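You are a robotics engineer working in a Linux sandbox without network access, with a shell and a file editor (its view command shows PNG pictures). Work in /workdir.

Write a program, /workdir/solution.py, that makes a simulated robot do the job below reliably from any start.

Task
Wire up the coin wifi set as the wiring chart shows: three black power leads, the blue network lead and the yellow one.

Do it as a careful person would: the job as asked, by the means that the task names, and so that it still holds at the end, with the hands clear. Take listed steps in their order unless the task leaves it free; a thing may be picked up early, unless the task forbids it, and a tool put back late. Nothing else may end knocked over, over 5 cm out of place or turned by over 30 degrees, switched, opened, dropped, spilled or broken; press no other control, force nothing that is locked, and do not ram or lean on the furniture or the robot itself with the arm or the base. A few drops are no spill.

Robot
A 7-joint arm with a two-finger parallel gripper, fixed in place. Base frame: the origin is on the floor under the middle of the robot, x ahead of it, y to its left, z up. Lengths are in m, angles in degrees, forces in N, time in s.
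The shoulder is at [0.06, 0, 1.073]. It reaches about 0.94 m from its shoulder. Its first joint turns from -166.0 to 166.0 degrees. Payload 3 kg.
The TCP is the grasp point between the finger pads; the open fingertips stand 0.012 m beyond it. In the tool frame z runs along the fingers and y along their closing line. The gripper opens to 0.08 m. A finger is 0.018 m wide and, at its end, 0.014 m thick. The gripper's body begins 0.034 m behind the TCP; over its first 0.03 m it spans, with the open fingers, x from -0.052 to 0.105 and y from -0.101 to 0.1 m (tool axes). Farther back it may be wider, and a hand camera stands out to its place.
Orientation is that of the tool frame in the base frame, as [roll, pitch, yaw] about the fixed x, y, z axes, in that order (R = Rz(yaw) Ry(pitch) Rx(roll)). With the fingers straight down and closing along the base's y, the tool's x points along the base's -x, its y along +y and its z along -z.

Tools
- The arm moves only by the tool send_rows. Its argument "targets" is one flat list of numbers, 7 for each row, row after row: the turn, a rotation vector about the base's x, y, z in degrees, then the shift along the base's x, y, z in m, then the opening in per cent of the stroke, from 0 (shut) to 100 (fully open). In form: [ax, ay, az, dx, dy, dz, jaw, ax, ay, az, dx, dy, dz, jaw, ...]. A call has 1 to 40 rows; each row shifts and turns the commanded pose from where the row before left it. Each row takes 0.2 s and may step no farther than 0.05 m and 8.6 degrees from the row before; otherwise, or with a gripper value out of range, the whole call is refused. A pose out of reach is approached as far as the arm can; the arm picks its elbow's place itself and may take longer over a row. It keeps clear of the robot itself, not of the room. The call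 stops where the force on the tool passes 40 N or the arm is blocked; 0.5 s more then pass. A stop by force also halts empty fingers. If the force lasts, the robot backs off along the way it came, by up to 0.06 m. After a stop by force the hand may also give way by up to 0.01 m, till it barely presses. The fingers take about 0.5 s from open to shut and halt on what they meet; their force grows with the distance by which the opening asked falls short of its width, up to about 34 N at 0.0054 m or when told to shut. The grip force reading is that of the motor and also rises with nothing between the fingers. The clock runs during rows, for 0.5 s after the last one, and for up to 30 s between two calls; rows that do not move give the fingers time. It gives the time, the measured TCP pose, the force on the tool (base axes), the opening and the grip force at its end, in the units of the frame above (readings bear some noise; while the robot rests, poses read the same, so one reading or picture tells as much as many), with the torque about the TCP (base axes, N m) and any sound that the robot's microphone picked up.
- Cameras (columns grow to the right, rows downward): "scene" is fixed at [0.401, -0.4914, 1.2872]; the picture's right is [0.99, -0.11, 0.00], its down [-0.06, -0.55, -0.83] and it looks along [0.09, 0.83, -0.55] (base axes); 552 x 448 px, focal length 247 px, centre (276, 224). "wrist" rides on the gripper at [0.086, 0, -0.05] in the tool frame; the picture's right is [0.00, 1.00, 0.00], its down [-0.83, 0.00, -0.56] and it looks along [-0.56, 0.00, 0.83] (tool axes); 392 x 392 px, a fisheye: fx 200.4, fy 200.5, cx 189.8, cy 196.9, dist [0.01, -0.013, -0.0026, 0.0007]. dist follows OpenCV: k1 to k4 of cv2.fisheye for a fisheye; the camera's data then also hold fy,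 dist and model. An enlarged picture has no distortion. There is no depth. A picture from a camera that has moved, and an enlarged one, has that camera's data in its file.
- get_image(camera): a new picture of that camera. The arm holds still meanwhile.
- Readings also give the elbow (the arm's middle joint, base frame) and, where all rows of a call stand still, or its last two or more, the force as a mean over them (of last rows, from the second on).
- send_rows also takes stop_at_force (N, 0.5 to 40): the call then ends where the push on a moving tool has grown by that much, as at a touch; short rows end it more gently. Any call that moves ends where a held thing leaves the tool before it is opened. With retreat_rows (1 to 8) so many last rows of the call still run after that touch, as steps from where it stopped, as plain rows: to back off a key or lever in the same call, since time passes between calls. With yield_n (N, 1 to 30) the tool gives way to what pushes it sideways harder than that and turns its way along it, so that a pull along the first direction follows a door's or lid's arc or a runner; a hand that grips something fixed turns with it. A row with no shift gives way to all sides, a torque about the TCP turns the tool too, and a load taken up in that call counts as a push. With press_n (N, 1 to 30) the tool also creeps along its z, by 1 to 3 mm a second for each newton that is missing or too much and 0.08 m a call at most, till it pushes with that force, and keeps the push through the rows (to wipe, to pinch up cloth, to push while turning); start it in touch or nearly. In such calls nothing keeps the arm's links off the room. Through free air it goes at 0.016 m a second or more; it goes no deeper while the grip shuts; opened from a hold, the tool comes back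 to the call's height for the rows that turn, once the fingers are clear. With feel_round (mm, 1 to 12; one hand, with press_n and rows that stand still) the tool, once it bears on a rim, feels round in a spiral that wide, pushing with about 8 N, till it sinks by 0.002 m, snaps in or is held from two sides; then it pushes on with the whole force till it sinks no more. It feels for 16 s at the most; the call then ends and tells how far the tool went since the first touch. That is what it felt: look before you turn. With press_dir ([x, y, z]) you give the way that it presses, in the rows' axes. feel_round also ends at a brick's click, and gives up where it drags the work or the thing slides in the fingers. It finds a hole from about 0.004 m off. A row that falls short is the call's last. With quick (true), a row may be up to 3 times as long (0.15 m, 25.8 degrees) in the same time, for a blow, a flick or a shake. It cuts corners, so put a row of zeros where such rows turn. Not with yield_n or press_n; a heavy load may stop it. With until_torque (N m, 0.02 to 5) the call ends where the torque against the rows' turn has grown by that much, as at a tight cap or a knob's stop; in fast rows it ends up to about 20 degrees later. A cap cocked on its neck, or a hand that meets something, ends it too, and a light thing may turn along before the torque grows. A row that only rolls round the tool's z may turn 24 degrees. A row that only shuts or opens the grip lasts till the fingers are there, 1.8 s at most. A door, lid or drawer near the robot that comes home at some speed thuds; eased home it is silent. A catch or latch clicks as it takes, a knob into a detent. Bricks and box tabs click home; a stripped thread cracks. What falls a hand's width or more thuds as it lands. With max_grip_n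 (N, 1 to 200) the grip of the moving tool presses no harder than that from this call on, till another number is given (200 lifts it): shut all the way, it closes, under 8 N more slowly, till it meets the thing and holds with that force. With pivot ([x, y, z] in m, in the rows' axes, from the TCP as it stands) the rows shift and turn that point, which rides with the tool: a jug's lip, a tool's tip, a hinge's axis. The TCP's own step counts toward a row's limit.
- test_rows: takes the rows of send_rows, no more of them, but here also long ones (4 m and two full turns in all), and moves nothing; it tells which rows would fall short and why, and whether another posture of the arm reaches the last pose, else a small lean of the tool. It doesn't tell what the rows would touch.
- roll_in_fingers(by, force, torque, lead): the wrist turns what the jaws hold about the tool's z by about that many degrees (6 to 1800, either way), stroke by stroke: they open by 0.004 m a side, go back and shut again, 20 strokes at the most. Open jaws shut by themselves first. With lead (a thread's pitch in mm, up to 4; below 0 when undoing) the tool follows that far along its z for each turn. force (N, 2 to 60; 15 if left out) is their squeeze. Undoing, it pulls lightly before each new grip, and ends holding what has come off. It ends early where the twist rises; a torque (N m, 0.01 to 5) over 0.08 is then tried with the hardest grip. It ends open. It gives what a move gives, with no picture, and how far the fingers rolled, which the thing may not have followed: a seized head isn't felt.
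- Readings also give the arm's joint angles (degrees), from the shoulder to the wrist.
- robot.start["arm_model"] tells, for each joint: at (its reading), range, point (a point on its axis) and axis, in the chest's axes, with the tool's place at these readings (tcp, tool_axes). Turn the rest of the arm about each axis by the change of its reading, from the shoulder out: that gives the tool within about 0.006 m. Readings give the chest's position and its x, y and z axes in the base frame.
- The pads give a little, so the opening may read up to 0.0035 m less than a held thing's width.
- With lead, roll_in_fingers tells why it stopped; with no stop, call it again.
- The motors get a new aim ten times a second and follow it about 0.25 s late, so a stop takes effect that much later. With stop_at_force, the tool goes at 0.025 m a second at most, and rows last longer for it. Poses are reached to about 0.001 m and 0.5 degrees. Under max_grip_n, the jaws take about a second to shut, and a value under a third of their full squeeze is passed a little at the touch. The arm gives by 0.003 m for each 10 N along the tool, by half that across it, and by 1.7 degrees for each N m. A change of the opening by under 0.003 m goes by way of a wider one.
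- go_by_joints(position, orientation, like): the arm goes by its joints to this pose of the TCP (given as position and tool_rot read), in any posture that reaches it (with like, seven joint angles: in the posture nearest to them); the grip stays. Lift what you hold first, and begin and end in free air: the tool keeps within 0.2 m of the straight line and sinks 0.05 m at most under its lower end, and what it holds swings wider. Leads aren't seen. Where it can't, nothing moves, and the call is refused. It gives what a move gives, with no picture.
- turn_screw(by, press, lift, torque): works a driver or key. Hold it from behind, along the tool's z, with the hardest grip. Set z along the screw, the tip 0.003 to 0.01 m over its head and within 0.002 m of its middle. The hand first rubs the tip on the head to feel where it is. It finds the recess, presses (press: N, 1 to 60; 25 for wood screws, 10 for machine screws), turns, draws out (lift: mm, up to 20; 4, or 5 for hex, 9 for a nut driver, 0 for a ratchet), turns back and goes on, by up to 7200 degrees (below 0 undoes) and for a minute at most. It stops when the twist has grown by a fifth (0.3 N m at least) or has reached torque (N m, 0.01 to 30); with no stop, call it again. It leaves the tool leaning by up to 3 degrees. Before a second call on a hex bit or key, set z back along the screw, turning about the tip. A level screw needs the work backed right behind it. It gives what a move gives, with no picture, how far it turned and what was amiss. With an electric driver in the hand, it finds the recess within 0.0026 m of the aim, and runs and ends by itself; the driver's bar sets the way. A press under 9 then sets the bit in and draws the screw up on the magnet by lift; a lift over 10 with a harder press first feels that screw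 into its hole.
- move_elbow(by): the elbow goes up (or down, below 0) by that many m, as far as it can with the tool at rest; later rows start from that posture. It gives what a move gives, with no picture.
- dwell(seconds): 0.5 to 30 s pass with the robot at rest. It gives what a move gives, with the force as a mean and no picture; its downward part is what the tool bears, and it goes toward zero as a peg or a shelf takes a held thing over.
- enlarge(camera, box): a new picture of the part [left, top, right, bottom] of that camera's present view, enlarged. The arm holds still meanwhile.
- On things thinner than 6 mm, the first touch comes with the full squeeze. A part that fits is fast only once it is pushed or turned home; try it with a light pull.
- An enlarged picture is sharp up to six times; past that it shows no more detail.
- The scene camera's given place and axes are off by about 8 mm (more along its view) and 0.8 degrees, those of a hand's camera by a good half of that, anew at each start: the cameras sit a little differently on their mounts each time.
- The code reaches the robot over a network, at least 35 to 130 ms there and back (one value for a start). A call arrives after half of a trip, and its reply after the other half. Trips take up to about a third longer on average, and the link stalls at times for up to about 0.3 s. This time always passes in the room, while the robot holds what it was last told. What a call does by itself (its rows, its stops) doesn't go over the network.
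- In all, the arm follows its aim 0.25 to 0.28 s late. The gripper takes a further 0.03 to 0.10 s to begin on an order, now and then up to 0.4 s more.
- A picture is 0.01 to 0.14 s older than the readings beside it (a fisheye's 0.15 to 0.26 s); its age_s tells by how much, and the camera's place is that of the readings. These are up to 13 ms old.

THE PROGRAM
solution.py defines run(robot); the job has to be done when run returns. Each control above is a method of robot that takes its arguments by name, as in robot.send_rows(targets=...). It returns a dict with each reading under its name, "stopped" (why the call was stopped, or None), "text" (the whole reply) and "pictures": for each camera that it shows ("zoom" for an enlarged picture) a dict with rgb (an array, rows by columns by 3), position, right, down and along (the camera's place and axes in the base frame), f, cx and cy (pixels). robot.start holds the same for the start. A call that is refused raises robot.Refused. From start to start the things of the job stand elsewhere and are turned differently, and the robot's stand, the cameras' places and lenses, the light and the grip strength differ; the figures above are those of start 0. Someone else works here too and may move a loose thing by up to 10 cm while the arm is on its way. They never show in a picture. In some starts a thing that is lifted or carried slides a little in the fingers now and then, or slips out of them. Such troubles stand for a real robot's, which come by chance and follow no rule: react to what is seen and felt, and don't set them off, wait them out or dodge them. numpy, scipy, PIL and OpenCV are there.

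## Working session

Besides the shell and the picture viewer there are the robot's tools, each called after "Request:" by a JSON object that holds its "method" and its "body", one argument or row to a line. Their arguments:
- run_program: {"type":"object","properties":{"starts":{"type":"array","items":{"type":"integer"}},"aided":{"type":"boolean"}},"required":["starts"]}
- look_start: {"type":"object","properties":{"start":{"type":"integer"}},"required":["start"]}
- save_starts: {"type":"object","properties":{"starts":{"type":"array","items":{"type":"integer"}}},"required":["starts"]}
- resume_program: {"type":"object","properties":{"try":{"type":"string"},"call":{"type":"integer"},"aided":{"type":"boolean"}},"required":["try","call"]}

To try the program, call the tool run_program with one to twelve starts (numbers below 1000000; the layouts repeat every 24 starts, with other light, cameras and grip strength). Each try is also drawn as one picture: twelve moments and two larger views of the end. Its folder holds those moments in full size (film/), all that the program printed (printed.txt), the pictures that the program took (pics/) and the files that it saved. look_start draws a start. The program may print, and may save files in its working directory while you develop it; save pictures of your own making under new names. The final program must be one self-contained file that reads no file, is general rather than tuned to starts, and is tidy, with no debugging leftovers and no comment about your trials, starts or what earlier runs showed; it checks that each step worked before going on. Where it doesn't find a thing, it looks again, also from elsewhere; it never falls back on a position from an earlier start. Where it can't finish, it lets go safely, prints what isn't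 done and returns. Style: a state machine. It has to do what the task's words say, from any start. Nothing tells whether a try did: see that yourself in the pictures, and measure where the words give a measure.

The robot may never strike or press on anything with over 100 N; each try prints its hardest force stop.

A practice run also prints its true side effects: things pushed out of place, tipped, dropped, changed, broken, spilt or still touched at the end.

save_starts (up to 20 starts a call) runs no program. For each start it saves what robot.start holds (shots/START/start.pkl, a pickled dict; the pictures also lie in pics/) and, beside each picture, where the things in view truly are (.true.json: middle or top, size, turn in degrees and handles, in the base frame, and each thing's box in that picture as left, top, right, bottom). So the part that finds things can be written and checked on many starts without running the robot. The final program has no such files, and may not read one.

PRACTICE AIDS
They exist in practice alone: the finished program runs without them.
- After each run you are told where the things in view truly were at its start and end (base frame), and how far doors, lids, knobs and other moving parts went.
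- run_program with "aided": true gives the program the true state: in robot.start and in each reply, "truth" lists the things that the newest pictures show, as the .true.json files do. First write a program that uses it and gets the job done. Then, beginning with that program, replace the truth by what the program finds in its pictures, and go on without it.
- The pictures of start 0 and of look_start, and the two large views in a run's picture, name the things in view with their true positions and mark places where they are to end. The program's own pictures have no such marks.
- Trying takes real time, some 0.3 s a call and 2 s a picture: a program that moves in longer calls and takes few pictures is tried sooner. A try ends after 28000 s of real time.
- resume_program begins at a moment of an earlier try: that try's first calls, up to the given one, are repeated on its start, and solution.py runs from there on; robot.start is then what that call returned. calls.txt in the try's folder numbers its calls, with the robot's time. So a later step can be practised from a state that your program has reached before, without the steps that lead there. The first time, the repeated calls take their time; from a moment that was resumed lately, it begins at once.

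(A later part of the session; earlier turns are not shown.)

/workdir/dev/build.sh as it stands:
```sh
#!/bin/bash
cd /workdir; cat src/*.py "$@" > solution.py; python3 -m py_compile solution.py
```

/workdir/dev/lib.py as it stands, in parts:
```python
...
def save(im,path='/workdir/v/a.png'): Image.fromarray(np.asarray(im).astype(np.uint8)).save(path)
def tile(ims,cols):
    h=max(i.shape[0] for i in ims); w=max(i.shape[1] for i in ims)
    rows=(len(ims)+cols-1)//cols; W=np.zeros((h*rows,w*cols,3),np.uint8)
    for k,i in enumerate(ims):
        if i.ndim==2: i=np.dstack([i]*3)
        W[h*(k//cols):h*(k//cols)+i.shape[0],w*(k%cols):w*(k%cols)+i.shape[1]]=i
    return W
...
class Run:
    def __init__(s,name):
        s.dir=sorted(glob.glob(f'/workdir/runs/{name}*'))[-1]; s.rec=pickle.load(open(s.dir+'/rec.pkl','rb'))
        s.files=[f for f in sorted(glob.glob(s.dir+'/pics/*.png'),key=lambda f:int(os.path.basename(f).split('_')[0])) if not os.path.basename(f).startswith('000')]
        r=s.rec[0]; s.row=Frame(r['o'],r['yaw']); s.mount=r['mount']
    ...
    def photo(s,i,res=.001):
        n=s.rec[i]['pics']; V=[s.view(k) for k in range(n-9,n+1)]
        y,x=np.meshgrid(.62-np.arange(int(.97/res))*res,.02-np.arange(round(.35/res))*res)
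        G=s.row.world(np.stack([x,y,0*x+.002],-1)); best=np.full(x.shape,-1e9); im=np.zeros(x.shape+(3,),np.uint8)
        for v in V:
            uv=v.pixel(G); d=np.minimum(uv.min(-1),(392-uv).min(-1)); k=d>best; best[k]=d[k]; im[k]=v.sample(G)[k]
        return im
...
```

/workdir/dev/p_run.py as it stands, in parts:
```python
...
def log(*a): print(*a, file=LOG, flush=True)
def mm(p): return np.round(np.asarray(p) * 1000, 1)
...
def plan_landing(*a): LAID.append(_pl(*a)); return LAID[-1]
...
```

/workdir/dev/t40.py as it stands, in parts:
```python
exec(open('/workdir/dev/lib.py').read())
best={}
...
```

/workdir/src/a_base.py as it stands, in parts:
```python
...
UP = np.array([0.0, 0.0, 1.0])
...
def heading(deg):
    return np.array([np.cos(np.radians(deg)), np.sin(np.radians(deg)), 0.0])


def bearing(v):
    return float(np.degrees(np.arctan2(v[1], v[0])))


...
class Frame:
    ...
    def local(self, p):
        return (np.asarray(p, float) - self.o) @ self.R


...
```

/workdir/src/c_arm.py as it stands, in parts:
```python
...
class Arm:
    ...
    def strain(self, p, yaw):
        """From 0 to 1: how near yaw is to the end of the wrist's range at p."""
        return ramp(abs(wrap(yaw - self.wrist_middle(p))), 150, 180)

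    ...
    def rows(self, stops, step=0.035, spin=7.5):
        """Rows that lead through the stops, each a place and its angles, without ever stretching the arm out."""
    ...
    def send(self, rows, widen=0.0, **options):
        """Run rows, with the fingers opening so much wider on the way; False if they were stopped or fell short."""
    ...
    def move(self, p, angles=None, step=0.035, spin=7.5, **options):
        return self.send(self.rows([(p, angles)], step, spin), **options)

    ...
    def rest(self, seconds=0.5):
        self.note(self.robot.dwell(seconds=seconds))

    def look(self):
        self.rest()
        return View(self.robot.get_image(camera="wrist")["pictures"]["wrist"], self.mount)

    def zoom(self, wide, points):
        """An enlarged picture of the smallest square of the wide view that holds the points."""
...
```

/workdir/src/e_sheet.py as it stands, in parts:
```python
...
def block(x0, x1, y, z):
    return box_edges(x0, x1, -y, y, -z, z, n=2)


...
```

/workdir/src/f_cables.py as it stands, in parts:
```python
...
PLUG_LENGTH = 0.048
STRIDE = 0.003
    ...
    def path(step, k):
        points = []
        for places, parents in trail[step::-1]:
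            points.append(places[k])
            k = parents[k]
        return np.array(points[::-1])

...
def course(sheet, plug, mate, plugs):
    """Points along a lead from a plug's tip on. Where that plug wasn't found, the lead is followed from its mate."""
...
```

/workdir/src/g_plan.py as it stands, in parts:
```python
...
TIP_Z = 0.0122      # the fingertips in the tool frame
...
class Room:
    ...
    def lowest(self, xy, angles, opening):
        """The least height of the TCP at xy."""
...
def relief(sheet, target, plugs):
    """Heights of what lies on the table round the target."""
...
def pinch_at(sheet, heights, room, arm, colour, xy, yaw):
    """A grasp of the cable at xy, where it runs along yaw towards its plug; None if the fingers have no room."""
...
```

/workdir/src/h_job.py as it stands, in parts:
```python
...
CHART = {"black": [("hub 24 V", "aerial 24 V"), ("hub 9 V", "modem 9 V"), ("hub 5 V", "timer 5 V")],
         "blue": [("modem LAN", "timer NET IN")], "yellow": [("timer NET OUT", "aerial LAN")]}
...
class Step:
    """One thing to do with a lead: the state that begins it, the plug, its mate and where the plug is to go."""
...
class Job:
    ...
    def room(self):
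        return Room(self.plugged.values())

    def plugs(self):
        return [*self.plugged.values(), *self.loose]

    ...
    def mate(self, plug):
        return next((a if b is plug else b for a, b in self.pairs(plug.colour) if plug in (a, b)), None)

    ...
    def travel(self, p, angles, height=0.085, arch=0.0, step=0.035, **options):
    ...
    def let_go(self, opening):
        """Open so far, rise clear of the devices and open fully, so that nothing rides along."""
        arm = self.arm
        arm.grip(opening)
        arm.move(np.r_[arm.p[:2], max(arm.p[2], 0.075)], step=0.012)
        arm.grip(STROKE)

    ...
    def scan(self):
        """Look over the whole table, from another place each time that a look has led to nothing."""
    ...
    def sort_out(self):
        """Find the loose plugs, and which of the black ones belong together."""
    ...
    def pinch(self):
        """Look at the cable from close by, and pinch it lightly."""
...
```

```bash
cd /workdir; for d in runs/018* runs/019* runs/02[0-2]* runs/025* runs/026*; do python3 - $d <<'E'
import sys,re
d=sys.argv[1]; out=[]; last=''
for l in open(d+'/log.txt'):
    m=re.match(r'(\d+) \S+ (\w+) > (\w+) ?(.*)',l)
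    if not m: continue
    st,nx,note=m[2],m[3],m[4]
    if st in('make_way','pinch','brush'): last=note[:3]
    t={'bla':'K','blu':'B','yel':'Y'}.get(last,'?')
    if st=='approach' and nx=='take':
        c=re.search(r'cost (\S+)',note); last=note[:3]; t={'bla':'K','blu':'B','yel':'Y'}.get(last,'?')
        cur=t+(f'({float(c[1]):.0f})' if float(c[1])>2 else '')
    if st=='try_hold' and nx!='withdraw': out.append(cur)
    elif st in('brush','shift','hoist','lay_down','unplug','tip_over','stretch','withdraw'): out.append(f'{st[:5]}{t.lower()}')
    elif st=='take' and nx=='scan' or st=='approach' and nx!='take': out.append(f'x{t.lower()}')
    if st=='sort_out' and 'SIDE' in note and 'SIDE' not in out: out.append('SIDE')
print(d[5:],' '.join(out)[:230], '|', open(d+'/printed.txt').read().strip().split('\n')[-1][:10])
E
done
```

```text
018_start25 K shiftk xk withdk lay_dk withdk lay_dk withdk lay_dk withdk lay_dk withdk lay_dk withdk lay_dk | plugged 1 
018_start26 K(3) K K(3) K K(2) xk shiftk K B B Y Y | plugged 10
018_start28 K K K(3) lay_dy K K K B B xy shifty hoisty Y Y | plugged 10
018_start29 K K K K K lay_dy K(3) B B hoisty Y Y | plugged 10
019_start25 K shiftk hoistk K xk K shiftk K K(4) K xb shiftb hoistb B lay_dy B(3) Y(4) Y | plugged 10
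019_start30 K K K(3) lay_dy K(3) K K shiftb B shiftb B hoisty Y Y | plugged 10
019_start31 hoistk K(3) K shiftk K shiftk K K shiftk shiftk unpluk lay_dk K unpluk lay_dk | plugged 4 
019_start32 shiftk hoistk K(3) K unpluk lay_dk K K shiftk unpluk hoistk K unpluk hoistk K K hoistk K xk xk xk | plugged 5 
019_start33 K hoistk K(3) K unpluk hoistk K K K K B shiftb lay_dy B hoisty Y Y | plugged 10
019_start41 K shiftk hoistk K K SIDE K K shiftk shiftk shiftk shiftk | plugged 5 
020_start31 K | plugged 1 
020_start32 shiftk | plugged 0 
021_start25 K shiftk hoistk K | plugged 2 
021_start31 hoistk K(3) | plugged 1 
021_start32 shiftk hoistk K(3) | plugged 1 
021_start41 K shiftk hoistk K | plugged 2 
022_start31 K hoistk K(3) K K K K B(4) unplub hoistb B(4) lay_db SIDE B xy xy shifty hoisty Y Y | plugged 10
022_start32 hoistk K(3) K unpluk lay_dk K K(2) shiftk K shiftk K K B(2) B xy xy shifty hoisty lay_dy Y withdy lay_dy xy unpluy hoisty Y xy unpluy hoisty Y unpluy hoisty Y unpluy hoisty Y unpluy hoisty Y | plugged 9 
022_start35 K(3) K(3) K K K K shiftb SIDE xb shiftb K hoistb lay_db hoistb lay_db hoistb lay_db hoistb lay_db | plugged 6 
022_start36 K K(4) K K shiftk unpluk hoistk K K lay_dy K SIDE shiftb B(3) B hoisty lay_dy Y Y | plugged 10
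022_start37 hoistk K K K shiftk K shiftk shiftk K unpluk hoistk K K B xb shiftb shiftb xb unplub hoistb B SIDE xb xb shiftb | plugged 7 
022_start41 K shiftk hoistk K K K lay_dy SIDE K shiftk K B(3) B(2) hoisty Y Y | plugged 10
025_start25 B(3) lay_dy B Y(4) Y | plugged 4 
025_start26 SIDE hoistb B B xy Y strety lay_dy tip_oy strety lay_dy tip_oy strety lay_dy tip_oy strety lay_dy tip_oy strety lay_dy tip_oy strety lay_dy tip_oy | plugged 2 
025_start28 B(2) SIDE stretb lay_db tip_ob stretb lay_db tip_ob stretb lay_db tip_ob stretb lay_db tip_ob stretb lay_db tip_ob unplub hoistb B xb | plugged 1 
025_start30 B B hoisty Y(2) Y(2) | plugged 4 
025_start32 SIDE B(3) B strety lay_dy tip_oy strety lay_dy tip_oy xy xy brushy xy brushy strety lay_dy tip_oy strety lay_dy tip_oy strety lay_dy tip_oy | plugged 2 
025_start37 B B Y unpluy hoisty Y Y | plugged 4 
026_start32 shiftk K K(3) K K K K B B Y(2) SIDE Y(4) | plugged 10
026_start34 K K hoistk K(3) K unpluk lay_dk K K shiftk shiftk shiftk shiftk | plugged 5 
026_start35 K(3) K(3) K K K K brushb brushb brushb B(3) lay_db lay_db SIDE brushb brushb unplub hoistb B brushb brushb brushb | plugged 7 
026_start37 hoistk K shiftk K K shiftk unpluk hoistk lay_dk B B hoisty Y(2) SIDE lay_dy tip_oy lay_dy tip_oy lay_dy tip_oy lay_dy tip_oy | plugged 5 
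026_start38 K K K K(3) K K B lay_dy B hoisty Y Y | plugged 10
026_start39 K hoistk K(2) K K K(2) xk shiftk K brushb brushb brushb shiftb SIDE B lay_dy B Y xy unpluy hoisty Y(5) Y | plugged 10
026_start40 K K(3) shiftk K K K K B lay_dy B(4) hoisty Y Y | plugged 10
026_start42 K K K K K K brushb brushb brushb B(5) unplub hoistb B(5) SIDE lay_dy xb brushb lay_db tip_ob lay_db tip_ob lay_db tip_ob lay_db tip_ob | plugged 7 
026_start43 K K K lay_dy K(3) K K B(3) B hoisty Y withdy lay_dy Y | plugged 10
026_start44 K hoistk K(2) K K K K B B(2) Y(3) Y(2) | plugged 10
026_start45 K K K K(3) K K B brushb brushb shiftk K(2) B(4) brushy hoisty Y Y | plugged 10
026_start47 K K shiftk K(3) K K K xb B(2) B Y(2) brushy Y(2) | plugged 10
```

```bash
cd /workdir; cat > dev/t41.py <<'E'
exec(open('/workdir/dev/lib.py').read())
import re
d=sorted(glob.glob(f'/workdir/runs/{sys.argv[1]}*'))[-1]
files=[f for f in sorted(glob.glob(d+'/pics/*.png'),key=lambda f:int(os.path.basename(f).split('_')[0])) if not os.path.basename(f).startswith('000')]
s=int(d.split('start')[1]); ref=[x for x in sorted(glob.glob(f'/workdir/runs/0*_start{s}')) if os.path.exists(x+'/rec.pkl')][-1]
r=Run(os.path.basename(ref)); r.files=files
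kinds=''.join('z' if 'zoom' in f else 'w' for f in files)
ends=[m.end() for m in re.finditer('wz{10}',kinds)]
gaps=[(int(m[1])) for m in re.finditer(r'TRUTH left pic (\d+)',open(d+'/log.txt').read())]
ext=[(int(m[1])) for m in re.finditer(r'TRUTH left pic .* ext (\d+)',open(d+'/log.txt').read())]
ims=[]
for n in ends[int(sys.argv[2]):int(sys.argv[3])]:
    r.rec=[dict(pics=n)]; im=r.photo(0,.001)[:,int(sys.argv[4]):int(sys.argv[5])].copy()
    e=[x for g,x in zip(gaps,ext) if n-12<=g<n]
    cv2.putText(im,f'{n} {e}',(5,20),0,.6,(255,0,0),2); ims.append(im)
save(tile(ims,int(sys.argv[6])))
E
python3 dev/t41.py 028_start25 0 14 130 830 3; cp v/a.png v/b.png;  python3 dev/t41.py 028_start47 0 16 130 830 3
```

```text
(no output)
```

View /workdir/v/b.png

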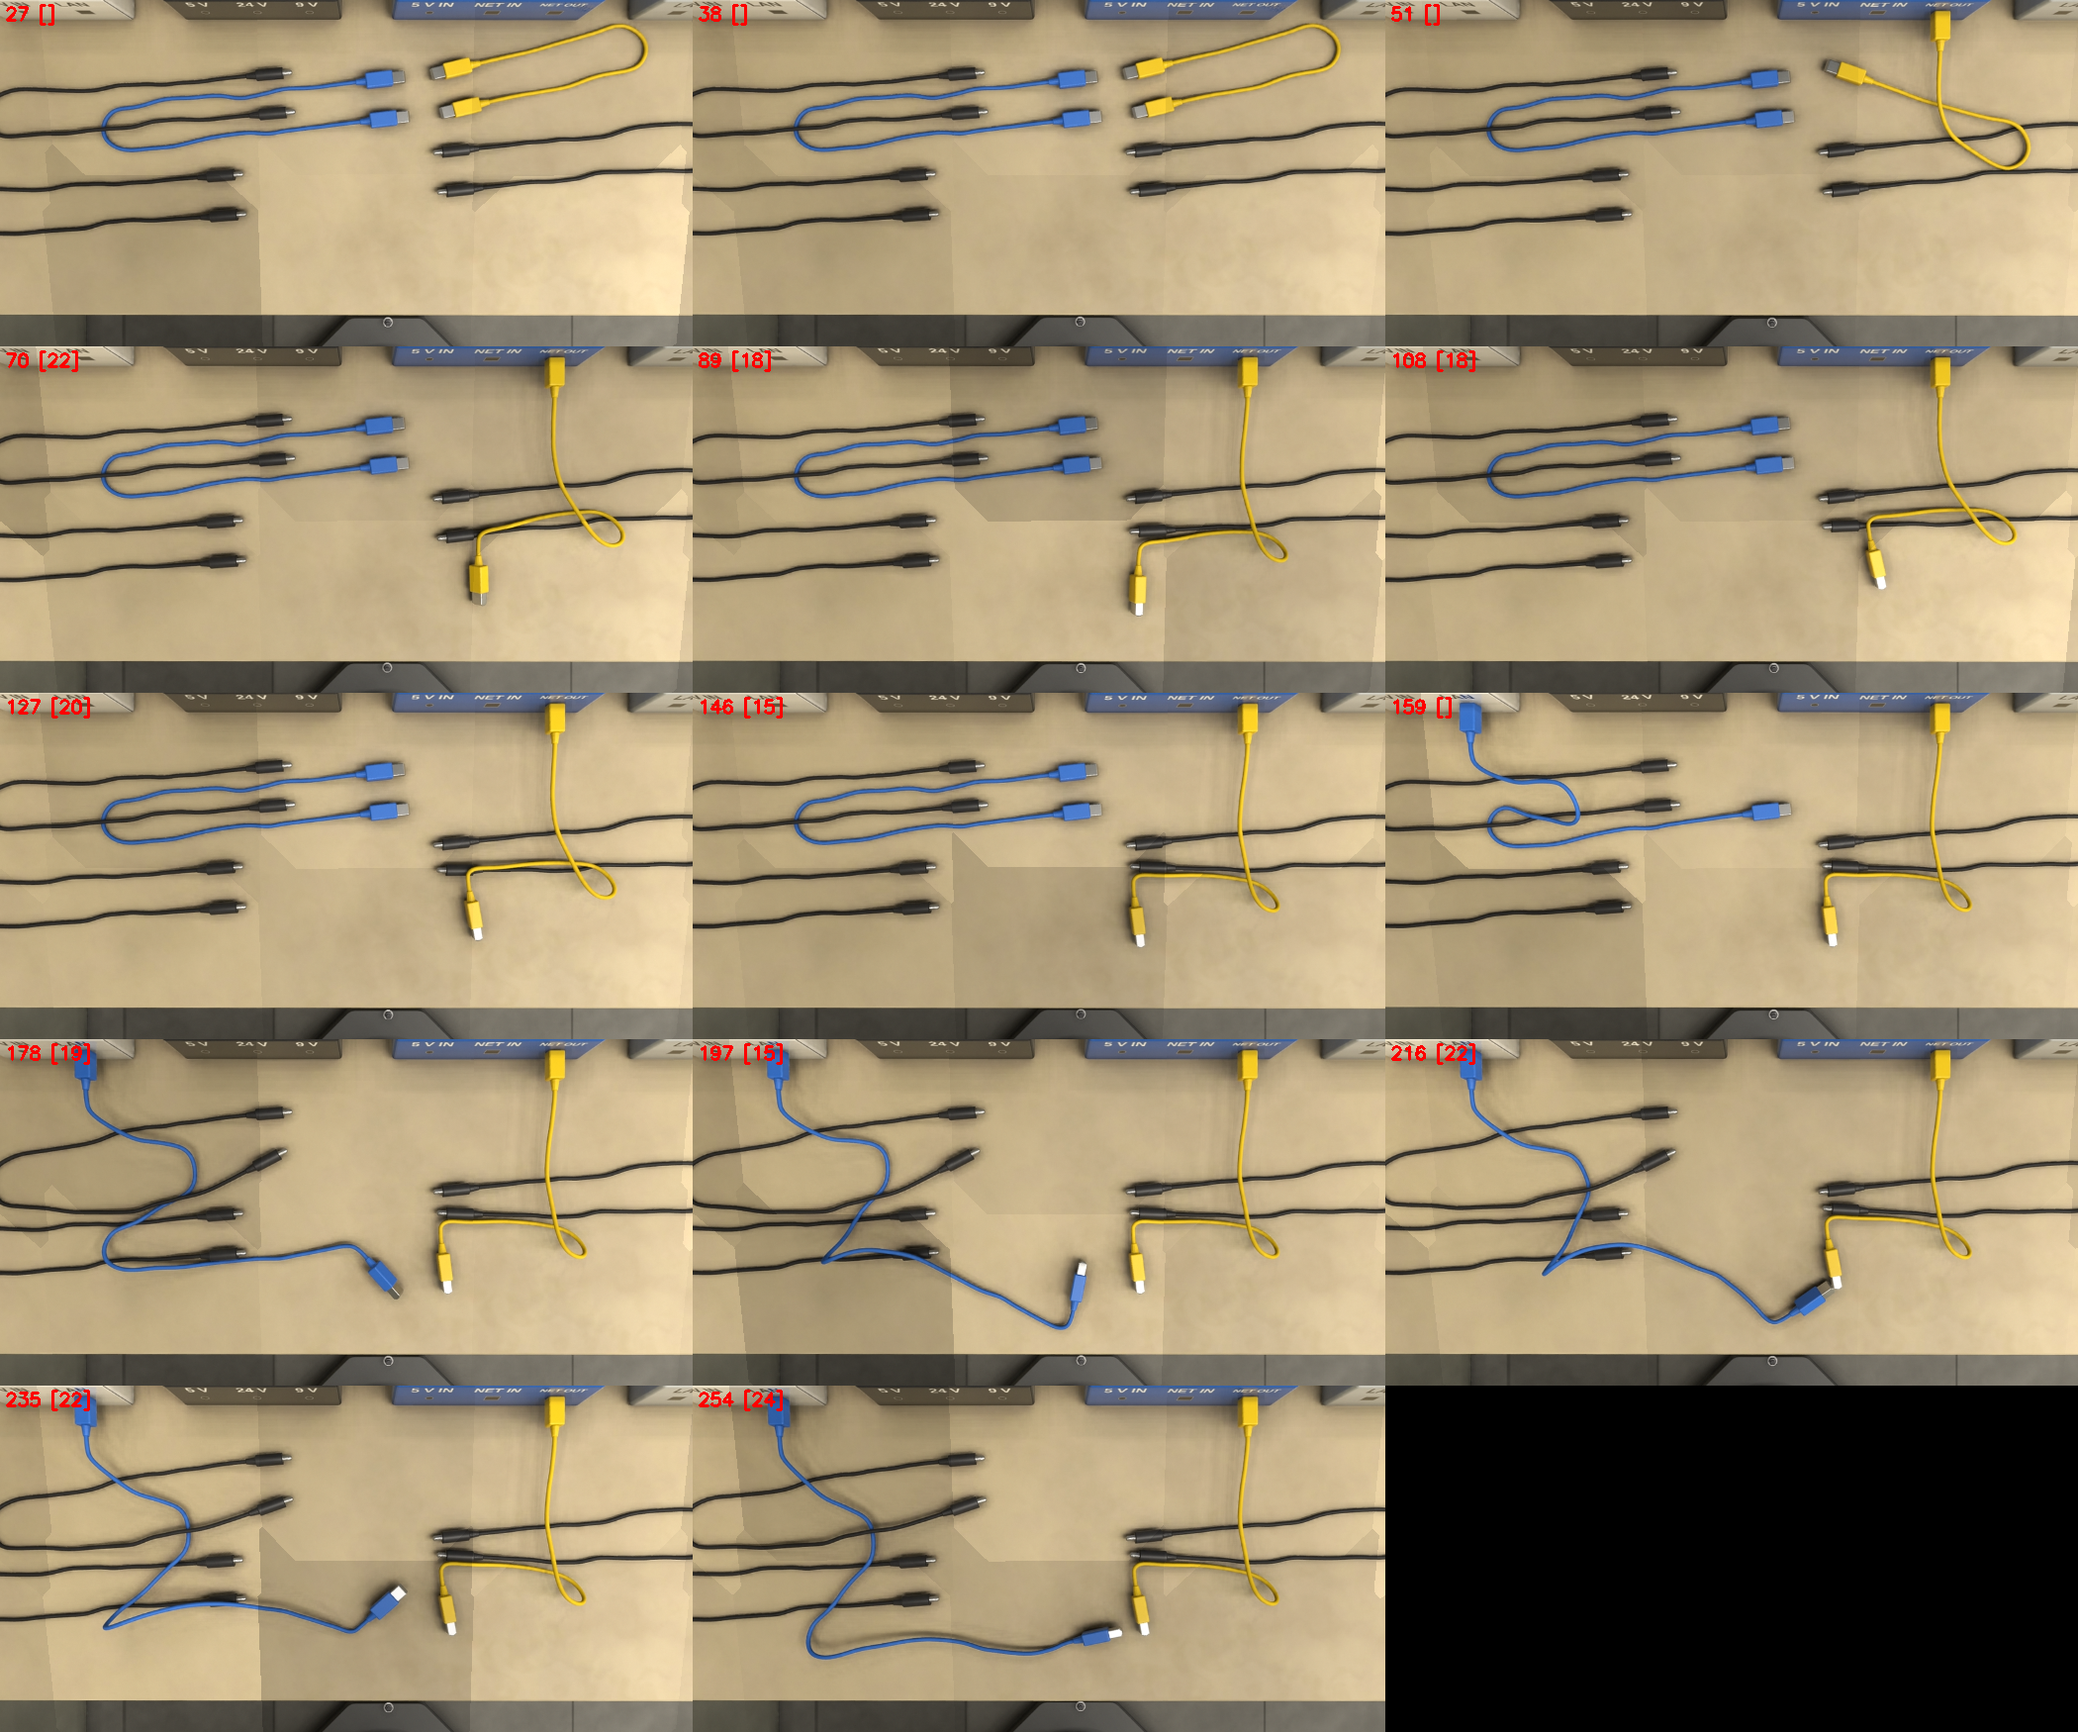

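```bash
cd /workdir; cat > dev/p_x14.py <<'E'

def truth_of(job, colour, p, tag, zoom=True):
    arm = job.arm; w = arm.look(); f = arm.frame
    T = [t for t in arm.robot.truth if 'plug' in t['name'] and colour in t['name']]
    if zoom: arm.zoom(w, np.array(p) + block(-.05, .05, .05, 0.01))
    if not T: log('TRUTH', tag, 'none'); return None
    t = min(T, key=lambda t: np.linalg.norm(f.local(t['centre']) - p))
    log('TRUTH', tag, 'pic', arm.robot.pics, mm(f.local(t['centre'])), 'tilt', t['tilt'], 'ext', round(1000 * (t['foot_top_z'][1] - t['foot_top_z'][0])))
    return f.local(t['centre'])
def flip_try(job, d, yawed, pitch, last, side):
    arm = job.arm; job.scan(); job.sort_out()
    for plug in sorted((p for p in job.loose if p.kind == 'net'), key=lambda p: np.linalg.norm(p.p - last)):
        line, heights = course(job.sheet, plug, job.mate(plug), job.plugs()), relief(job.sheet, plug, job.plugs())
        k0 = int((PLUG_LENGTH + d) / STRIDE); g = None
        for k in sorted(range(k0 - 2, k0 + 5), key=lambda k: abs(k - k0)):
            if k + 4 < len(line):
                g = pinch_at(job.sheet, heights, job.room(), arm, plug.colour, line[k], bearing(line[k - 3] - line[k + 3]))
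                if g and not g.backwards: break
                if g and job.room().lowest(g.p, g.angles - [180, 0, 0], .014) < TIP_Z and arm.strain(g.p, g.angles[0] - 180) < .5:
                    g.angles[0] -= 180; g.backwards = False; break
                g = None
        if not g: continue
        step = job.step = Step(0, None, plug, job.mate(plug), g); step.line = line
        T = [t for t in arm.robot.truth if 'plug' in t['name'] and plug.colour in t['name']]
        t = min(T, key=lambda t: np.linalg.norm(arm.frame.local(t['centre']) - plug.p))
        state = job.pinch()
        if state == job.shift: break
        if state == job.scan: return last
    else:
        log('NONE'); return last
    log('TRY', plug.colour, 'd', k * 3 - 48, 'yawed', yawed, 'pitch', pitch, 'before ext', round(1000 * (t['foot_top_z'][1] - t['foot_top_z'][0])), 'tilt', t['tilt'], 'score', round(plug.score, 2))
    free, pivot = k * STRIDE - 0.012, line[:k + 60][-1]
    laid = job.plan_landing(step, plug, pivot, free + np.linalg.norm(line[k] - pivot) - 0.04, margin=0.09)
    yaw = laid.yaw + 90 * side * yawed
    way = heading(yaw - 90 * side)
    nose = laid.p * [1, 1, 0] + 0.025 * way - 0.018 * heading(yaw)
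    h = free + 0.04
    ok = arm.move(np.r_[arm.p[:2], h], step=0.01, stop_at_force=5) and job.travel(nose + h * UP, (yaw, 0, 0), h, step=0.01)
    a = np.array([arm.angles[0], pitch, 0])
    ok = ok and arm.move(nose + h * UP, a); arm.rest(1.5)
    truth_of(job, plug.colour, arm.p - 0.05 * UP, 'hang')
    log('HAND', ok, mm(arm.p), arm.angles)
    stops = [(nose - 1.25 * free * np.sin(t) * way + (TIP_Z + 0.004 + (free + 0.004) * np.cos(t)) * UP, a * [1, 1 - t / 1.571, 1]) for t in np.radians([0, 15, 30, 45, 60, 75, 90])]
    if job.room().free(stops, 0.004): ok = arm.send(arm.rows(stops, 0.006), stop_at_force=4)
    else: log('NOT FREE')
    log('HAND', ok, mm(arm.p), arm.angles)
    job.let_go(0.016)
    p = truth_of(job, plug.colour, laid.p, 'left')
    return last if p is None else p
def resume(job):
    arm = job.arm; state = job.find_devices
    while state != job.scan: state = state()
    log('SURVEYED', arm.frame.o.tolist(), arm.frame.yaw, arm.mount.tolist())
    CHART['black'] = []
    variants = list(itertools.product((0.024, 0.051), (0, 1), (0, -30)))
    k = int(arm.reply['clock'] * 10 + abs(arm.reply['contact_force'][0]) * 10)
    for n in range(10):
        if n % 3 == 0: last = np.array([-0.15, (0.3, -0.1)[n // 3 % 2], 0])
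        last = flip_try(job, *variants[(k + 3 * n) % 8], last, (1, -1)[(n + k // 8) % 2])
    job.scan()
    return job.finish
E
dev/build.sh dev/p_run.py dev/p_x14.py
```

```text
(no output)
```

Request:
{"method": "run_program", "body": {
  "starts": [25,29,30,32,36,38,43,45],
  "aided": true
}}

```text
start 25: the program ran to its end; ended at 387 s after 349 calls; force stops 0; side effects: none; picture: runs/029_start25/film.png
truly, at the start (base frame, m): power lead middle [0.255, 0.695, 0.743]; power plug middle [0.364, 0.576, 0.746], turned -130.0 degrees; power plug middle [0.39, 0.606, 0.746], turned -130.0 degrees; power lead middle [0.581, 0.304, 0.742]; power plug middle [0.443, 0.389, 0.746], turned 51.0 degrees; power plug middle [0.468, 0.42, 0.746], turned 51.0 degrees; power lead middle [0.149, 0.658, 0.742]; power plug middle [0.257, 0.538, 0.746], turned -131.0 degrees; power plug middle [0.283, 0.569, 0.746], turned -131.0 degrees; blue network lead middle [0.33, 0.607, 0.742]; blue network plug middle [0.44, 0.493, 0.746], turned -129.0 degrees; blue network plug middle [0.465, 0.524, 0.746], turned -129.0 degrees; yellow network lead middle [0.611, 0.403, 0.743]; yellow network plug middle [0.505, 0.444, 0.746], turned 59.0 degrees; yellow network plug middle [0.526, 0.478, 0.746], turned 59.0 degrees
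truly, at the end (base frame, m): power lead middle [0.256, 0.691, 0.743]; power plug middle [0.357, 0.56, 0.747], turned -135.0 degrees; power plug middle [0.395, 0.61, 0.746], turned -132.0 degrees; power lead middle [0.581, 0.304, 0.742]; power plug middle [0.444, 0.39, 0.746], turned 51.0 degrees; power plug middle [0.468, 0.42, 0.746], turned 51.0 degrees; power lead middle [0.152, 0.654, 0.742]; power plug middle [0.261, 0.541, 0.746], turned -125.0 degrees; power plug middle [0.284, 0.556, 0.746], turned -131.0 degrees; blue network lead middle [0.341, 0.482, 0.75]; blue network plug middle [0.412, 0.335, 0.748], turned 75.0 degrees; blue network plug middle [0.482, 0.539, 0.746], turned -127.0 degrees; yellow network lead middle [0.611, 0.403, 0.743]; yellow network plug middle [0.505, 0.444, 0.746], turned 59.0 degrees; yellow network plug middle [0.526, 0.478, 0.746], turned 59.0 degrees
Not done: the blue lead from modem LAN to timer NET IN.
Not done: the yellow lead from timer NET OUT to aerial LAN.
plugged 0 tries [0, 0, 0, 0, 0]

start 29: the program ran to its end; ended at 142 s after 204 calls; force stops 0; side effects: none; picture: runs/029_start29/film.png
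truly, at the start (base frame, m): power lead middle [0.377, 0.589, 0.761]; power lead middle [0.596, 0.244, 0.742]; power lead middle [0.242, 0.462, 0.742]; power plug middle [0.322, 0.322, 0.746], turned -143.0 degrees; blue network lead middle [0.273, 0.572, 0.742]; blue network plug middle [0.33, 0.423, 0.746], turned -152.0 degrees; blue network plug middle [0.365, 0.442, 0.746], turned -152.0 degrees; yellow network lead middle [0.589, 0.342, 0.743]; yellow network plug middle [0.494, 0.405, 0.746], turned 46.0 degrees; yellow network plug middle [0.521, 0.434, 0.746], turned 46.0 degrees
truly, at the end (base frame, m): power lead middle [0.381, 0.589, 0.761]; power plug middle [0.436, 0.457, 0.746], turned -159.0 degrees; power plug middle [0.459, 0.467, 0.746], turned -158.0 degrees; power lead middle [0.596, 0.244, 0.742]; power plug middle [0.444, 0.298, 0.746], turned 64.0 degrees; power plug middle [0.462, 0.333, 0.746], turned 64.0 degrees; power lead middle [0.242, 0.462, 0.742]; power plug middle [0.322, 0.322, 0.746], turned -143.0 degrees; power plug middle [0.354, 0.346, 0.746], turned -143.0 degrees; blue network lead middle [0.267, 0.406, 0.745]; blue network plug middle [0.405, 0.485, 0.754], turned -85.0 degrees; blue network plug middle [0.393, 0.456, 0.746], turned -89.0 degrees; yellow network lead middle [0.589, 0.342, 0.743]; yellow network plug middle [0.494, 0.405, 0.746], turned 46.0 degrees; yellow network plug middle [0.521, 0.434, 0.746], turned 46.0 degrees
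Not done: the blue lead from modem LAN to timer NET IN.
Not done: the yellow lead from timer NET OUT to aerial LAN.
plugged 0 tries [0, 0, 0, 0, 0]

start 30: the program ran to its end; ended at 158 s after 217 calls; force stops 0; side effects: none; picture: runs/029_start30/film.png
truly, at the start (base frame, m): power lead middle [0.329, 0.663, 0.742]; power plug middle [0.409, 0.533, 0.746], turned -157.0 degrees; power plug middle [0.446, 0.548, 0.746], turned -157.0 degrees; power lead middle [0.653, 0.274, 0.742]; power plug middle [0.526, 0.373, 0.746], turned 45.0 degrees; power plug middle [0.554, 0.401, 0.746], turned 45.0 degrees; power lead middle [0.218, 0.54, 0.742]; power plug middle [0.309, 0.414, 0.746], turned -149.0 degrees; power plug middle [0.344, 0.435, 0.746], turned -149.0 degrees; blue network lead middle [0.205, 0.664, 0.742]; blue network plug middle [0.288, 0.528, 0.746], turned -141.0 degrees; blue network plug middle [0.319, 0.553, 0.746], turned -141.0 degrees; yellow network lead middle [0.602, 0.407, 0.743]; yellow network plug middle [0.508, 0.472, 0.746], turned 45.0 degrees; yellow network plug middle [0.536, 0.5, 0.746], turned 45.0 degrees
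truly, at the end (base frame, m): power lead middle [0.369, 0.635, 0.742]; power plug middle [0.432, 0.501, 0.746], turned -163.0 degrees; power plug middle [0.474, 0.507, 0.746], turned -170.0 degrees; power lead middle [0.653, 0.274, 0.742]; power plug middle [0.526, 0.373, 0.746], turned 45.0 degrees; power plug middle [0.554, 0.401, 0.746], turned 45.0 degrees; power lead middle [0.217, 0.539, 0.742]; power plug middle [0.309, 0.414, 0.746], turned -149.0 degrees; power plug middle [0.344, 0.435, 0.746], turned -148.0 degrees; blue network lead middle [0.309, 0.609, 0.746]; blue network plug middle [0.286, 0.519, 0.746], turned -139.0 degrees; blue network plug middle [0.256, 0.533, 0.751], turned 46.0 degrees; yellow network lead middle [0.602, 0.407, 0.743]; yellow network plug middle [0.508, 0.472, 0.746], turned 45.0 degrees; yellow network plug middle [0.536, 0.5, 0.746], turned 45.0 degrees
Not done: the blue lead from modem LAN to timer NET IN.
Not done: the yellow lead from timer NET OUT to aerial LAN.
plugged 0 tries [0, 0, 0, 0, 0]

start 32: the program ran to its end; ended at 175 s after 229 calls; force stops 0; side effects: none; picture: runs/029_start32/film.png
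truly, at the start (base frame, m): power lead middle [0.56, 0.326, 0.742]; power plug middle [0.523, 0.169, 0.746], turned 174.0 degrees; power plug middle [0.563, 0.165, 0.746], turned 174.0 degrees; power lead middle [0.53, -0.206, 0.742]; power plug middle [0.436, -0.074, 0.746], turned 30.0 degrees; power plug middle [0.459, -0.062, 0.746], turned 29.0 degrees; power lead middle [0.488, 0.179, 0.745]; power plug middle [0.407, 0.042, 0.746], turned 158.0 degrees; power plug middle [0.445, 0.027, 0.746], turned 158.0 degrees; blue network lead middle [0.399, 0.317, 0.742]; blue network plug middle [0.418, 0.16, 0.746], turned -166.0 degrees; blue network plug middle [0.457, 0.169, 0.746], turned -166.0 degrees; yellow network lead middle [0.539, -0.079, 0.743]; yellow network plug middle [0.513, 0.031, 0.746], turned 4.0 degrees; yellow network plug middle [0.553, 0.035, 0.746], turned 3.0 degrees
truly, at the end (base frame, m): power lead middle [0.56, 0.326, 0.742]; power plug middle [0.523, 0.169, 0.746], turned 174.0 degrees; power plug middle [0.563, 0.165, 0.746], turned 174.0 degrees; power lead middle [0.53, -0.206, 0.742]; power plug middle [0.436, -0.074, 0.746], turned 30.0 degrees; power plug middle [0.459, -0.062, 0.746], turned 29.0 degrees; power lead middle [0.49, 0.179, 0.744]; power plug middle [0.408, 0.043, 0.746], turned 159.0 degrees; power plug middle [0.445, 0.027, 0.746], turned 158.0 degrees; blue network lead middle [0.412, 0.283, 0.743]; blue network plug middle [0.311, 0.187, 0.746], turned 74.0 degrees; blue network plug middle [0.46, 0.16, 0.746], turned 155.0 degrees; yellow network lead middle [0.539, -0.079, 0.743]; yellow network plug middle [0.513, 0.031, 0.746], turned 4.0 degrees; yellow network plug middle [0.553, 0.035, 0.746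], turned 3.0 degrees
Not done: the blue lead from modem LAN to timer NET IN.
Not done: the yellow lead from timer NET OUT to aerial LAN.
plugged 0 tries [0, 0, 0, 0, 0]

start 36: the program ran to its end; ended at 500 s after 410 calls; force stops 0; side effects: none; picture: runs/029_start36/film.png
truly, at the start (base frame, m): power lead middle [0.159, 0.653, 0.742]; power plug middle [0.282, 0.549, 0.746], turned -121.0 degrees; power plug middle [0.305, 0.582, 0.746], turned -119.0 degrees; power lead middle [0.33, 0.28, 0.742]; power plug middle [0.23, 0.406, 0.746], turned 31.0 degrees; power plug middle [0.264, 0.427, 0.746], turned 31.0 degrees; power lead middle [0.018, 0.505, 0.732]; power plug middle [0.14, 0.4, 0.746], turned -120.0 degrees; power plug middle [0.161, 0.435, 0.746], turned -121.0 degrees; blue network lead middle [0.064, 0.622, 0.742]; blue network plug middle [0.177, 0.508, 0.746], turned -131.0 degrees; blue network plug middle [0.197, 0.543, 0.746], turned -123.0 degrees; yellow network lead middle [0.403, 0.387, 0.743]; yellow network plug middle [0.333, 0.476, 0.746], turned 28.0 degrees; yellow network plug middle [0.368, 0.495, 0.746], turned 28.0 degrees
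truly, at the end (base frame, m): power lead middle [0.16, 0.653, 0.742]; power plug middle [0.282, 0.549, 0.746], turned -121.0 degrees; power plug middle [0.305, 0.582, 0.746], turned -119.0 degrees; power lead middle [0.393, 0.159, 0.668]; power plug middle [0.275, 0.329, 0.746], turned -123.0 degrees; power lead middle [0.018, 0.505, 0.732]; power plug middle [0.14, 0.4, 0.746], turned -120.0 degrees; power plug middle [0.161, 0.435, 0.746], turned -121.0 degrees; blue network lead middle [0.185, 0.597, 0.746]; blue network plug middle [0.177, 0.502, 0.746], turned -131.0 degrees; blue network plug middle [0.134, 0.509, 0.748], turned 59.0 degrees; yellow network lead middle [0.539, 0.161, 0.757]; yellow network plug middle [0.506, 0.22, 0.746], turned -106.0 degrees; yellow network plug middle [0.436, 0.164, 0.751], turned -71.0 degrees
Not done: the blue lead from modem LAN to timer NET IN.
Not done: the yellow lead from timer NET OUT to aerial LAN.
plugged 0 tries [0, 0, 0, 0, 0]

start 38: the program ran to its end; ended at 223 s after 249 calls; force stops 0; side effects: none; picture: runs/029_start38/film.png
truly, at the start (base frame, m): power lead middle [0.348, 0.641, 0.743]; power plug middle [0.445, 0.512, 0.746], turned -137.0 degrees; power plug middle [0.476, 0.54, 0.746], turned -135.0 degrees; power lead middle [0.451, 0.277, 0.742]; power plug middle [0.336, 0.391, 0.746], turned 38.0 degrees; power plug middle [0.368, 0.415, 0.746], turned 38.0 degrees; power lead middle [0.116, 0.638, 0.742]; power plug middle [0.204, 0.502, 0.746], turned -140.0 degrees; power plug middle [0.235, 0.528, 0.746], turned -140.0 degrees; blue network lead middle [0.296, 0.653, 0.744]; blue network plug middle [0.318, 0.499, 0.746], turned -163.0 degrees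; blue network plug middle [0.362, 0.505, 0.746], turned -159.0 degrees; yellow network lead middle [0.625, 0.395, 0.743]; yellow network plug middle [0.523, 0.445, 0.746], turned 53.0 degrees; yellow network plug middle [0.547, 0.477, 0.746], turned 53.0 degrees
truly, at the end (base frame, m): power lead middle [0.359, 0.646, 0.743]; power plug middle [0.451, 0.51, 0.746], turned -151.0 degrees; power plug middle [0.475, 0.539, 0.746], turned -136.0 degrees; power lead middle [0.451, 0.277, 0.742]; power plug middle [0.336, 0.39, 0.746], turned 39.0 degrees; power plug middle [0.368, 0.415, 0.746], turned 37.0 degrees; power lead middle [0.116, 0.638, 0.742]; power plug middle [0.204, 0.502, 0.746], turned -140.0 degrees; power plug middle [0.235, 0.528, 0.746], turned -140.0 degrees; blue network lead middle [0.34, 0.525, 0.756]; blue network plug middle [0.313, 0.432, 0.746], turned -142.0 degrees; blue network plug middle [0.296, 0.471, 0.746], turned -144.0 degrees; yellow network lead middle [0.625, 0.395, 0.743]; yellow network plug middle [0.523, 0.445, 0.746], turned 53.0 degrees; yellow network plug middle [0.547, 0.477, 0.746], turned 53.0 degrees
Not done: the blue lead from modem LAN to timer NET IN.
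Not done: the yellow lead from timer NET OUT to aerial LAN.
plugged 0 tries [0, 0, 0, 0, 0]

start 43: the program ran to its end; ended at 89 s after 174 calls; force stops 0; side effects: none; picture: runs/029_start43/film.png
truly, at the start (base frame, m): power lead middle [0.205, 0.652, 0.743]; power plug middle [0.282, 0.515, 0.746], turned -148.0 degrees; power plug middle [0.317, 0.537, 0.746], turned -148.0 degrees; power lead middle [0.457, 0.309, 0.742]; power plug middle [0.298, 0.338, 0.746], turned 73.0 degrees; power plug middle [0.31, 0.376, 0.746], turned 73.0 degrees; power lead middle [-0.025, 0.589, 0.742]; power plug middle [0.095, 0.481, 0.746], turned -125.0 degrees; power plug middle [0.118, 0.514, 0.746], turned -125.0 degrees; blue network lead middle [0.147, 0.611, 0.742]; blue network plug middle [0.197, 0.46, 0.746], turned -154.0 degrees; blue network plug middle [0.233, 0.478, 0.746], turned -154.0 degrees; yellow network lead middle [0.494, 0.388, 0.743]; yellow network plug middle [0.393, 0.432, 0.746], turned 64.0 degrees; yellow network plug middle [0.411, 0.468, 0.746], turned 64.0 degrees
truly, at the end (base frame, m): power lead middle [0.205, 0.652, 0.743]; power plug middle [0.282, 0.515, 0.746], turned -148.0 degrees; power plug middle [0.317, 0.537, 0.746], turned -148.0 degrees; power lead middle [0.457, 0.309, 0.742]; power plug middle [0.298, 0.338, 0.746], turned 73.0 degrees; power plug middle [0.31, 0.376, 0.746], turned 73.0 degrees; power lead middle [-0.025, 0.589, 0.742]; power plug middle [0.095, 0.481, 0.746], turned -125.0 degrees; power plug middle [0.118, 0.514, 0.746], turned -125.0 degrees; blue network lead middle [0.147, 0.611, 0.742]; blue network plug middle [0.197, 0.46, 0.746], turned -154.0 degrees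; blue network plug middle [0.233, 0.478, 0.746], turned -154.0 degrees; yellow network lead middle [0.494, 0.388, 0.743]; yellow network plug middle [0.393, 0.432, 0.746], turned 64.0 degrees; yellow network plug middle [0.411, 0.468, 0.746], turned 64.0 degrees
Not done: the blue lead from modem LAN to timer NET IN.
Not done: the yellow lead from timer NET OUT to aerial LAN.
plugged 0 tries [0, 0, 0, 0, 0]

start 45: the program ran to its end; ended at 479 s after 410 calls; force stops 1, the hardest at 40 N; side effects: none; picture: runs/029_start45/film.png
truly, at the start (base frame, m): power lead middle [0.272, 0.558, 0.742]; power plug middle [0.381, 0.438, 0.746], turned -130.0 degrees; power plug middle [0.407, 0.469, 0.746], turned -130.0 degrees; power lead middle [0.394, 0.156, 0.742]; power plug middle [0.299, 0.287, 0.746], turned 29.0 degrees; power plug middle [0.334, 0.306, 0.746], turned 29.0 degrees; power lead middle [0.047, 0.498, 0.742]; power plug middle [0.163, 0.384, 0.746], turned -127.0 degrees; power plug middle [0.187, 0.417, 0.746], turned -127.0 degrees; blue network lead middle [0.152, 0.598, 0.742]; blue network plug middle [0.23, 0.461, 0.746], turned -143.0 degrees; blue network plug middle [0.262, 0.485, 0.746], turned -143.0 degrees; yellow network lead middle [0.531, 0.236, 0.743]; yellow network plug middle [0.429, 0.287, 0.746], turned 53.0 degrees; yellow network plug middle [0.453, 0.319, 0.746], turned 53.0 degrees
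truly, at the end (base frame, m): power lead middle [0.276, 0.558, 0.742]; power plug middle [0.391, 0.444, 0.746], turned -127.0 degrees; power plug middle [0.408, 0.469, 0.746], turned -131.0 degrees; power lead middle [0.391, 0.155, 0.742]; power plug middle [0.298, 0.286, 0.746], turned 29.0 degrees; power plug middle [0.333, 0.307, 0.746], turned 23.0 degrees; power lead middle [0.045, 0.496, 0.742]; power plug middle [0.163, 0.385, 0.746], turned -127.0 degrees; power plug middle [0.175, 0.405, 0.746], turned -126.0 degrees; blue network lead middle [0.232, 0.478, 0.747]; blue network plug middle [0.121, 0.453, 0.75], turned -117.0 degrees; blue network plug middle [0.093, 0.492, 0.75], turned -126.0 degrees; yellow network lead middle [0.446, 0.316, 0.748]; yellow network plug middle [0.513, 0.266, 0.749], turned -153.0 degrees; yellow network plug middle [0.377, 0.42, 0.746], turned 48.0 degrees
Not done: the blue lead from modem LAN to timer NET IN.
Not done: the yellow lead from timer NET OUT to aerial LAN.
plugged 0 tries [0, 0, 0, 0, 0]
```

```bash
cd /workdir; cat > dev/t42.py <<'E'
import sys,re,glob
for d in sorted(glob.glob(f'/workdir/runs/{sys.argv[1]}*')):
    print(d[-7:]); cur=''
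    for l in open(d+'/log.txt'):
        l=l.strip()
        if l.startswith('TRY'): cur=l[4:]
        elif l.startswith('TRUTH'):
            m=re.search(r'TRUTH (\w+) pic (\d+) .* tilt (\d+) ext (\d+)',l)
            cur+=f' | {m[1]} p{m[2]} t{m[3]} e{m[4]}' if m else ' | none'
            if 'left' in l: print('  ',cur)
        elif 'NOT FREE' in l or 'HAND False' in l: cur+=' !'+l[:10]
        elif 'limit at' in l: print('     ',l[:150])
E
python3 dev/t42.py 029
```

```text
start25
   blue d 21 yawed 0 pitch 0 before ext 12 tilt 90 score 0.97 | hang p31 t88 e20 | left p33 t90 e14
   blue d 18 yawed 1 pitch -30 before ext 14 tilt 90 score 0.97 | hang p48 t110 e35 | left p50 t90 e13
   blue d 51 yawed 1 pitch 0 before ext 13 tilt 90 score 0.95 | hang p65 t8 e52 | left p67 t90 e12
   blue d 27 yawed 0 pitch -30 before ext 12 tilt 90 score 0.96 | hang p82 t76 e30 | left p84 t88 e13
   blue d 57 yawed 1 pitch -30 before ext 13 tilt 88 score 0.96 | hang p112 t2 e51 | left p114 t41 e46
   blue d 24 yawed 1 pitch 0 before ext 46 tilt 41 score 0.44 | hang p129 t80 e20 | left p131 t80 e20
start29
   blue d 51 yawed 1 pitch -30 before ext 12 tilt 90 score 0.94 | hang p31 t30 e50 | left p33 t90 e12
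start30
   blue d 24 yawed 0 pitch -30 before ext 12 tilt 90 score 0.9 | hang p31 t97 e25 !HAND False | left p33 t90 e12
start32
   blue d 24 yawed 0 pitch -30 before ext 12 tilt 90 score 0.87 | hang p44 t90 e12 | left p46 t90 e12
start36
   blue d 24 yawed 0 pitch -30 before ext 12 tilt 90 score 0.92 | hang p31 t97 e25 !HAND False | left p33 t90 e12
   yellow d 51 yawed 0 pitch 0 before ext 12 tilt 90 score 0.98 | hang p48 t28 e52 !HAND False | left p50 t82 e19
   yellow d 51 yawed 1 pitch -30 before ext 12 tilt 90 score 0.97 | hang p65 t11 e53 | left p67 t90 e18
   yellow d 24 yawed 1 pitch 0 before ext 18 tilt 90 score 0.84 | hang p82 t68 e32 | left p84 t80 e26
   yellow d 48 yawed 0 pitch -30 before ext 26 tilt 80 score 0.63 | hang p99 t37 e49 !HAND False | left p101 t59 e39
   yellow d 51 yawed 1 pitch 0 before ext 12 tilt 90 score 0.89 | hang p142 t26 e52 | left p144 t80 e20
   yellow d 24 yawed 0 pitch -30 before ext 18 tilt 98 score 0.95 | hang p159 t88 e16 | left p161 t90 e12
   yellow d 51 yawed 0 pitch 0 before ext 12 tilt 90 score 0.84 | hang p176 t20 e53 | left p178 t95 e23
start38
   blue d 24 yawed 1 pitch 0 before ext 12 tilt 90 score 0.93 | hang p31 t82 e26 | left p33 t97 e19
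   blue d 51 yawed 0 pitch -30 before ext 19 tilt 97 score 0.99 | hang p48 t38 e49 !NOT FREE | left p50 t90 e12
start43
start45
   blue d 51 yawed 0 pitch 0 before ext 12 tilt 90 score 0.87 | hang p31 t26 e52 !HAND False | left p33 t90 e12
   blue d 51 yawed 1 pitch -30 before ext 12 tilt 90 score 0.96 | hang p48 t17 e53 | left p50 t90 e12
   blue d 24 yawed 1 pitch 0 before ext 12 tilt 90 score 0.94 | hang p65 t92 e18 | left p67 t92 e18
   yellow d 51 yawed 0 pitch -30 before ext 12 tilt 90 score 0.89 | hang p82 t18 e52 | left p84 t90 e12
   yellow d 24 yawed 0 pitch 0 before ext 12 tilt 90 score 0.62 | hang p99 t64 e39 | left p101 t77 e28
   blue d 51 yawed 1 pitch 0 before ext 12 tilt 90 score 0.98 | hang p129 t26 e51 | left p131 t90 e19
   blue d 24 yawed 0 pitch -30 before ext 19 tilt 90 score 0.97 | hang p146 t42 e49 !HAND False | left p148 t90 e19
      378 send {'stop_at_force': 4} [-64.7  83.4  22.7] F [ 0.1 -0.6  1.5] 0.0038 stopped in row 13: the force on the tool passed its limit at 40 N (the rea
   yellow d 51 yawed 0 pitch 0 before ext 15 tilt 90 score 0.8 | hang p163 t25 e53 !HAND False | left p165 t90 e12
```

```bash
cd /workdir; cat > dev/t43.py <<'E'
exec(open('/workdir/dev/lib.py').read())
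ims=[]
for a in sys.argv[3:]:
    s,ks=a.split(':'); d=glob.glob(f'/workdir/runs/{sys.argv[1]}_start{s}')[0]
    files=[f for f in sorted(glob.glob(d+'/pics/*.png'),key=lambda f:int(os.path.basename(f).split('_')[0])) if not os.path.basename(f).startswith('000')]
    for k in map(int,ks.split(',')):
        im=cv2.resize(np.array(Image.open(files[k-1]).convert('RGB')),(300,300)); cv2.putText(im,f'{s}:{k}',(5,20),0,.6,(255,0,0),2); ims.append(im)
save(tile(ims,int(sys.argv[2])))
E
python3 dev/t43.py 029 6 25:65,67,112,114 29:31,33 36:48,50,65,67,142,144,176,178 45:31,33,48,50,82,84,129,131,163,165
```

```text
(no output)
```

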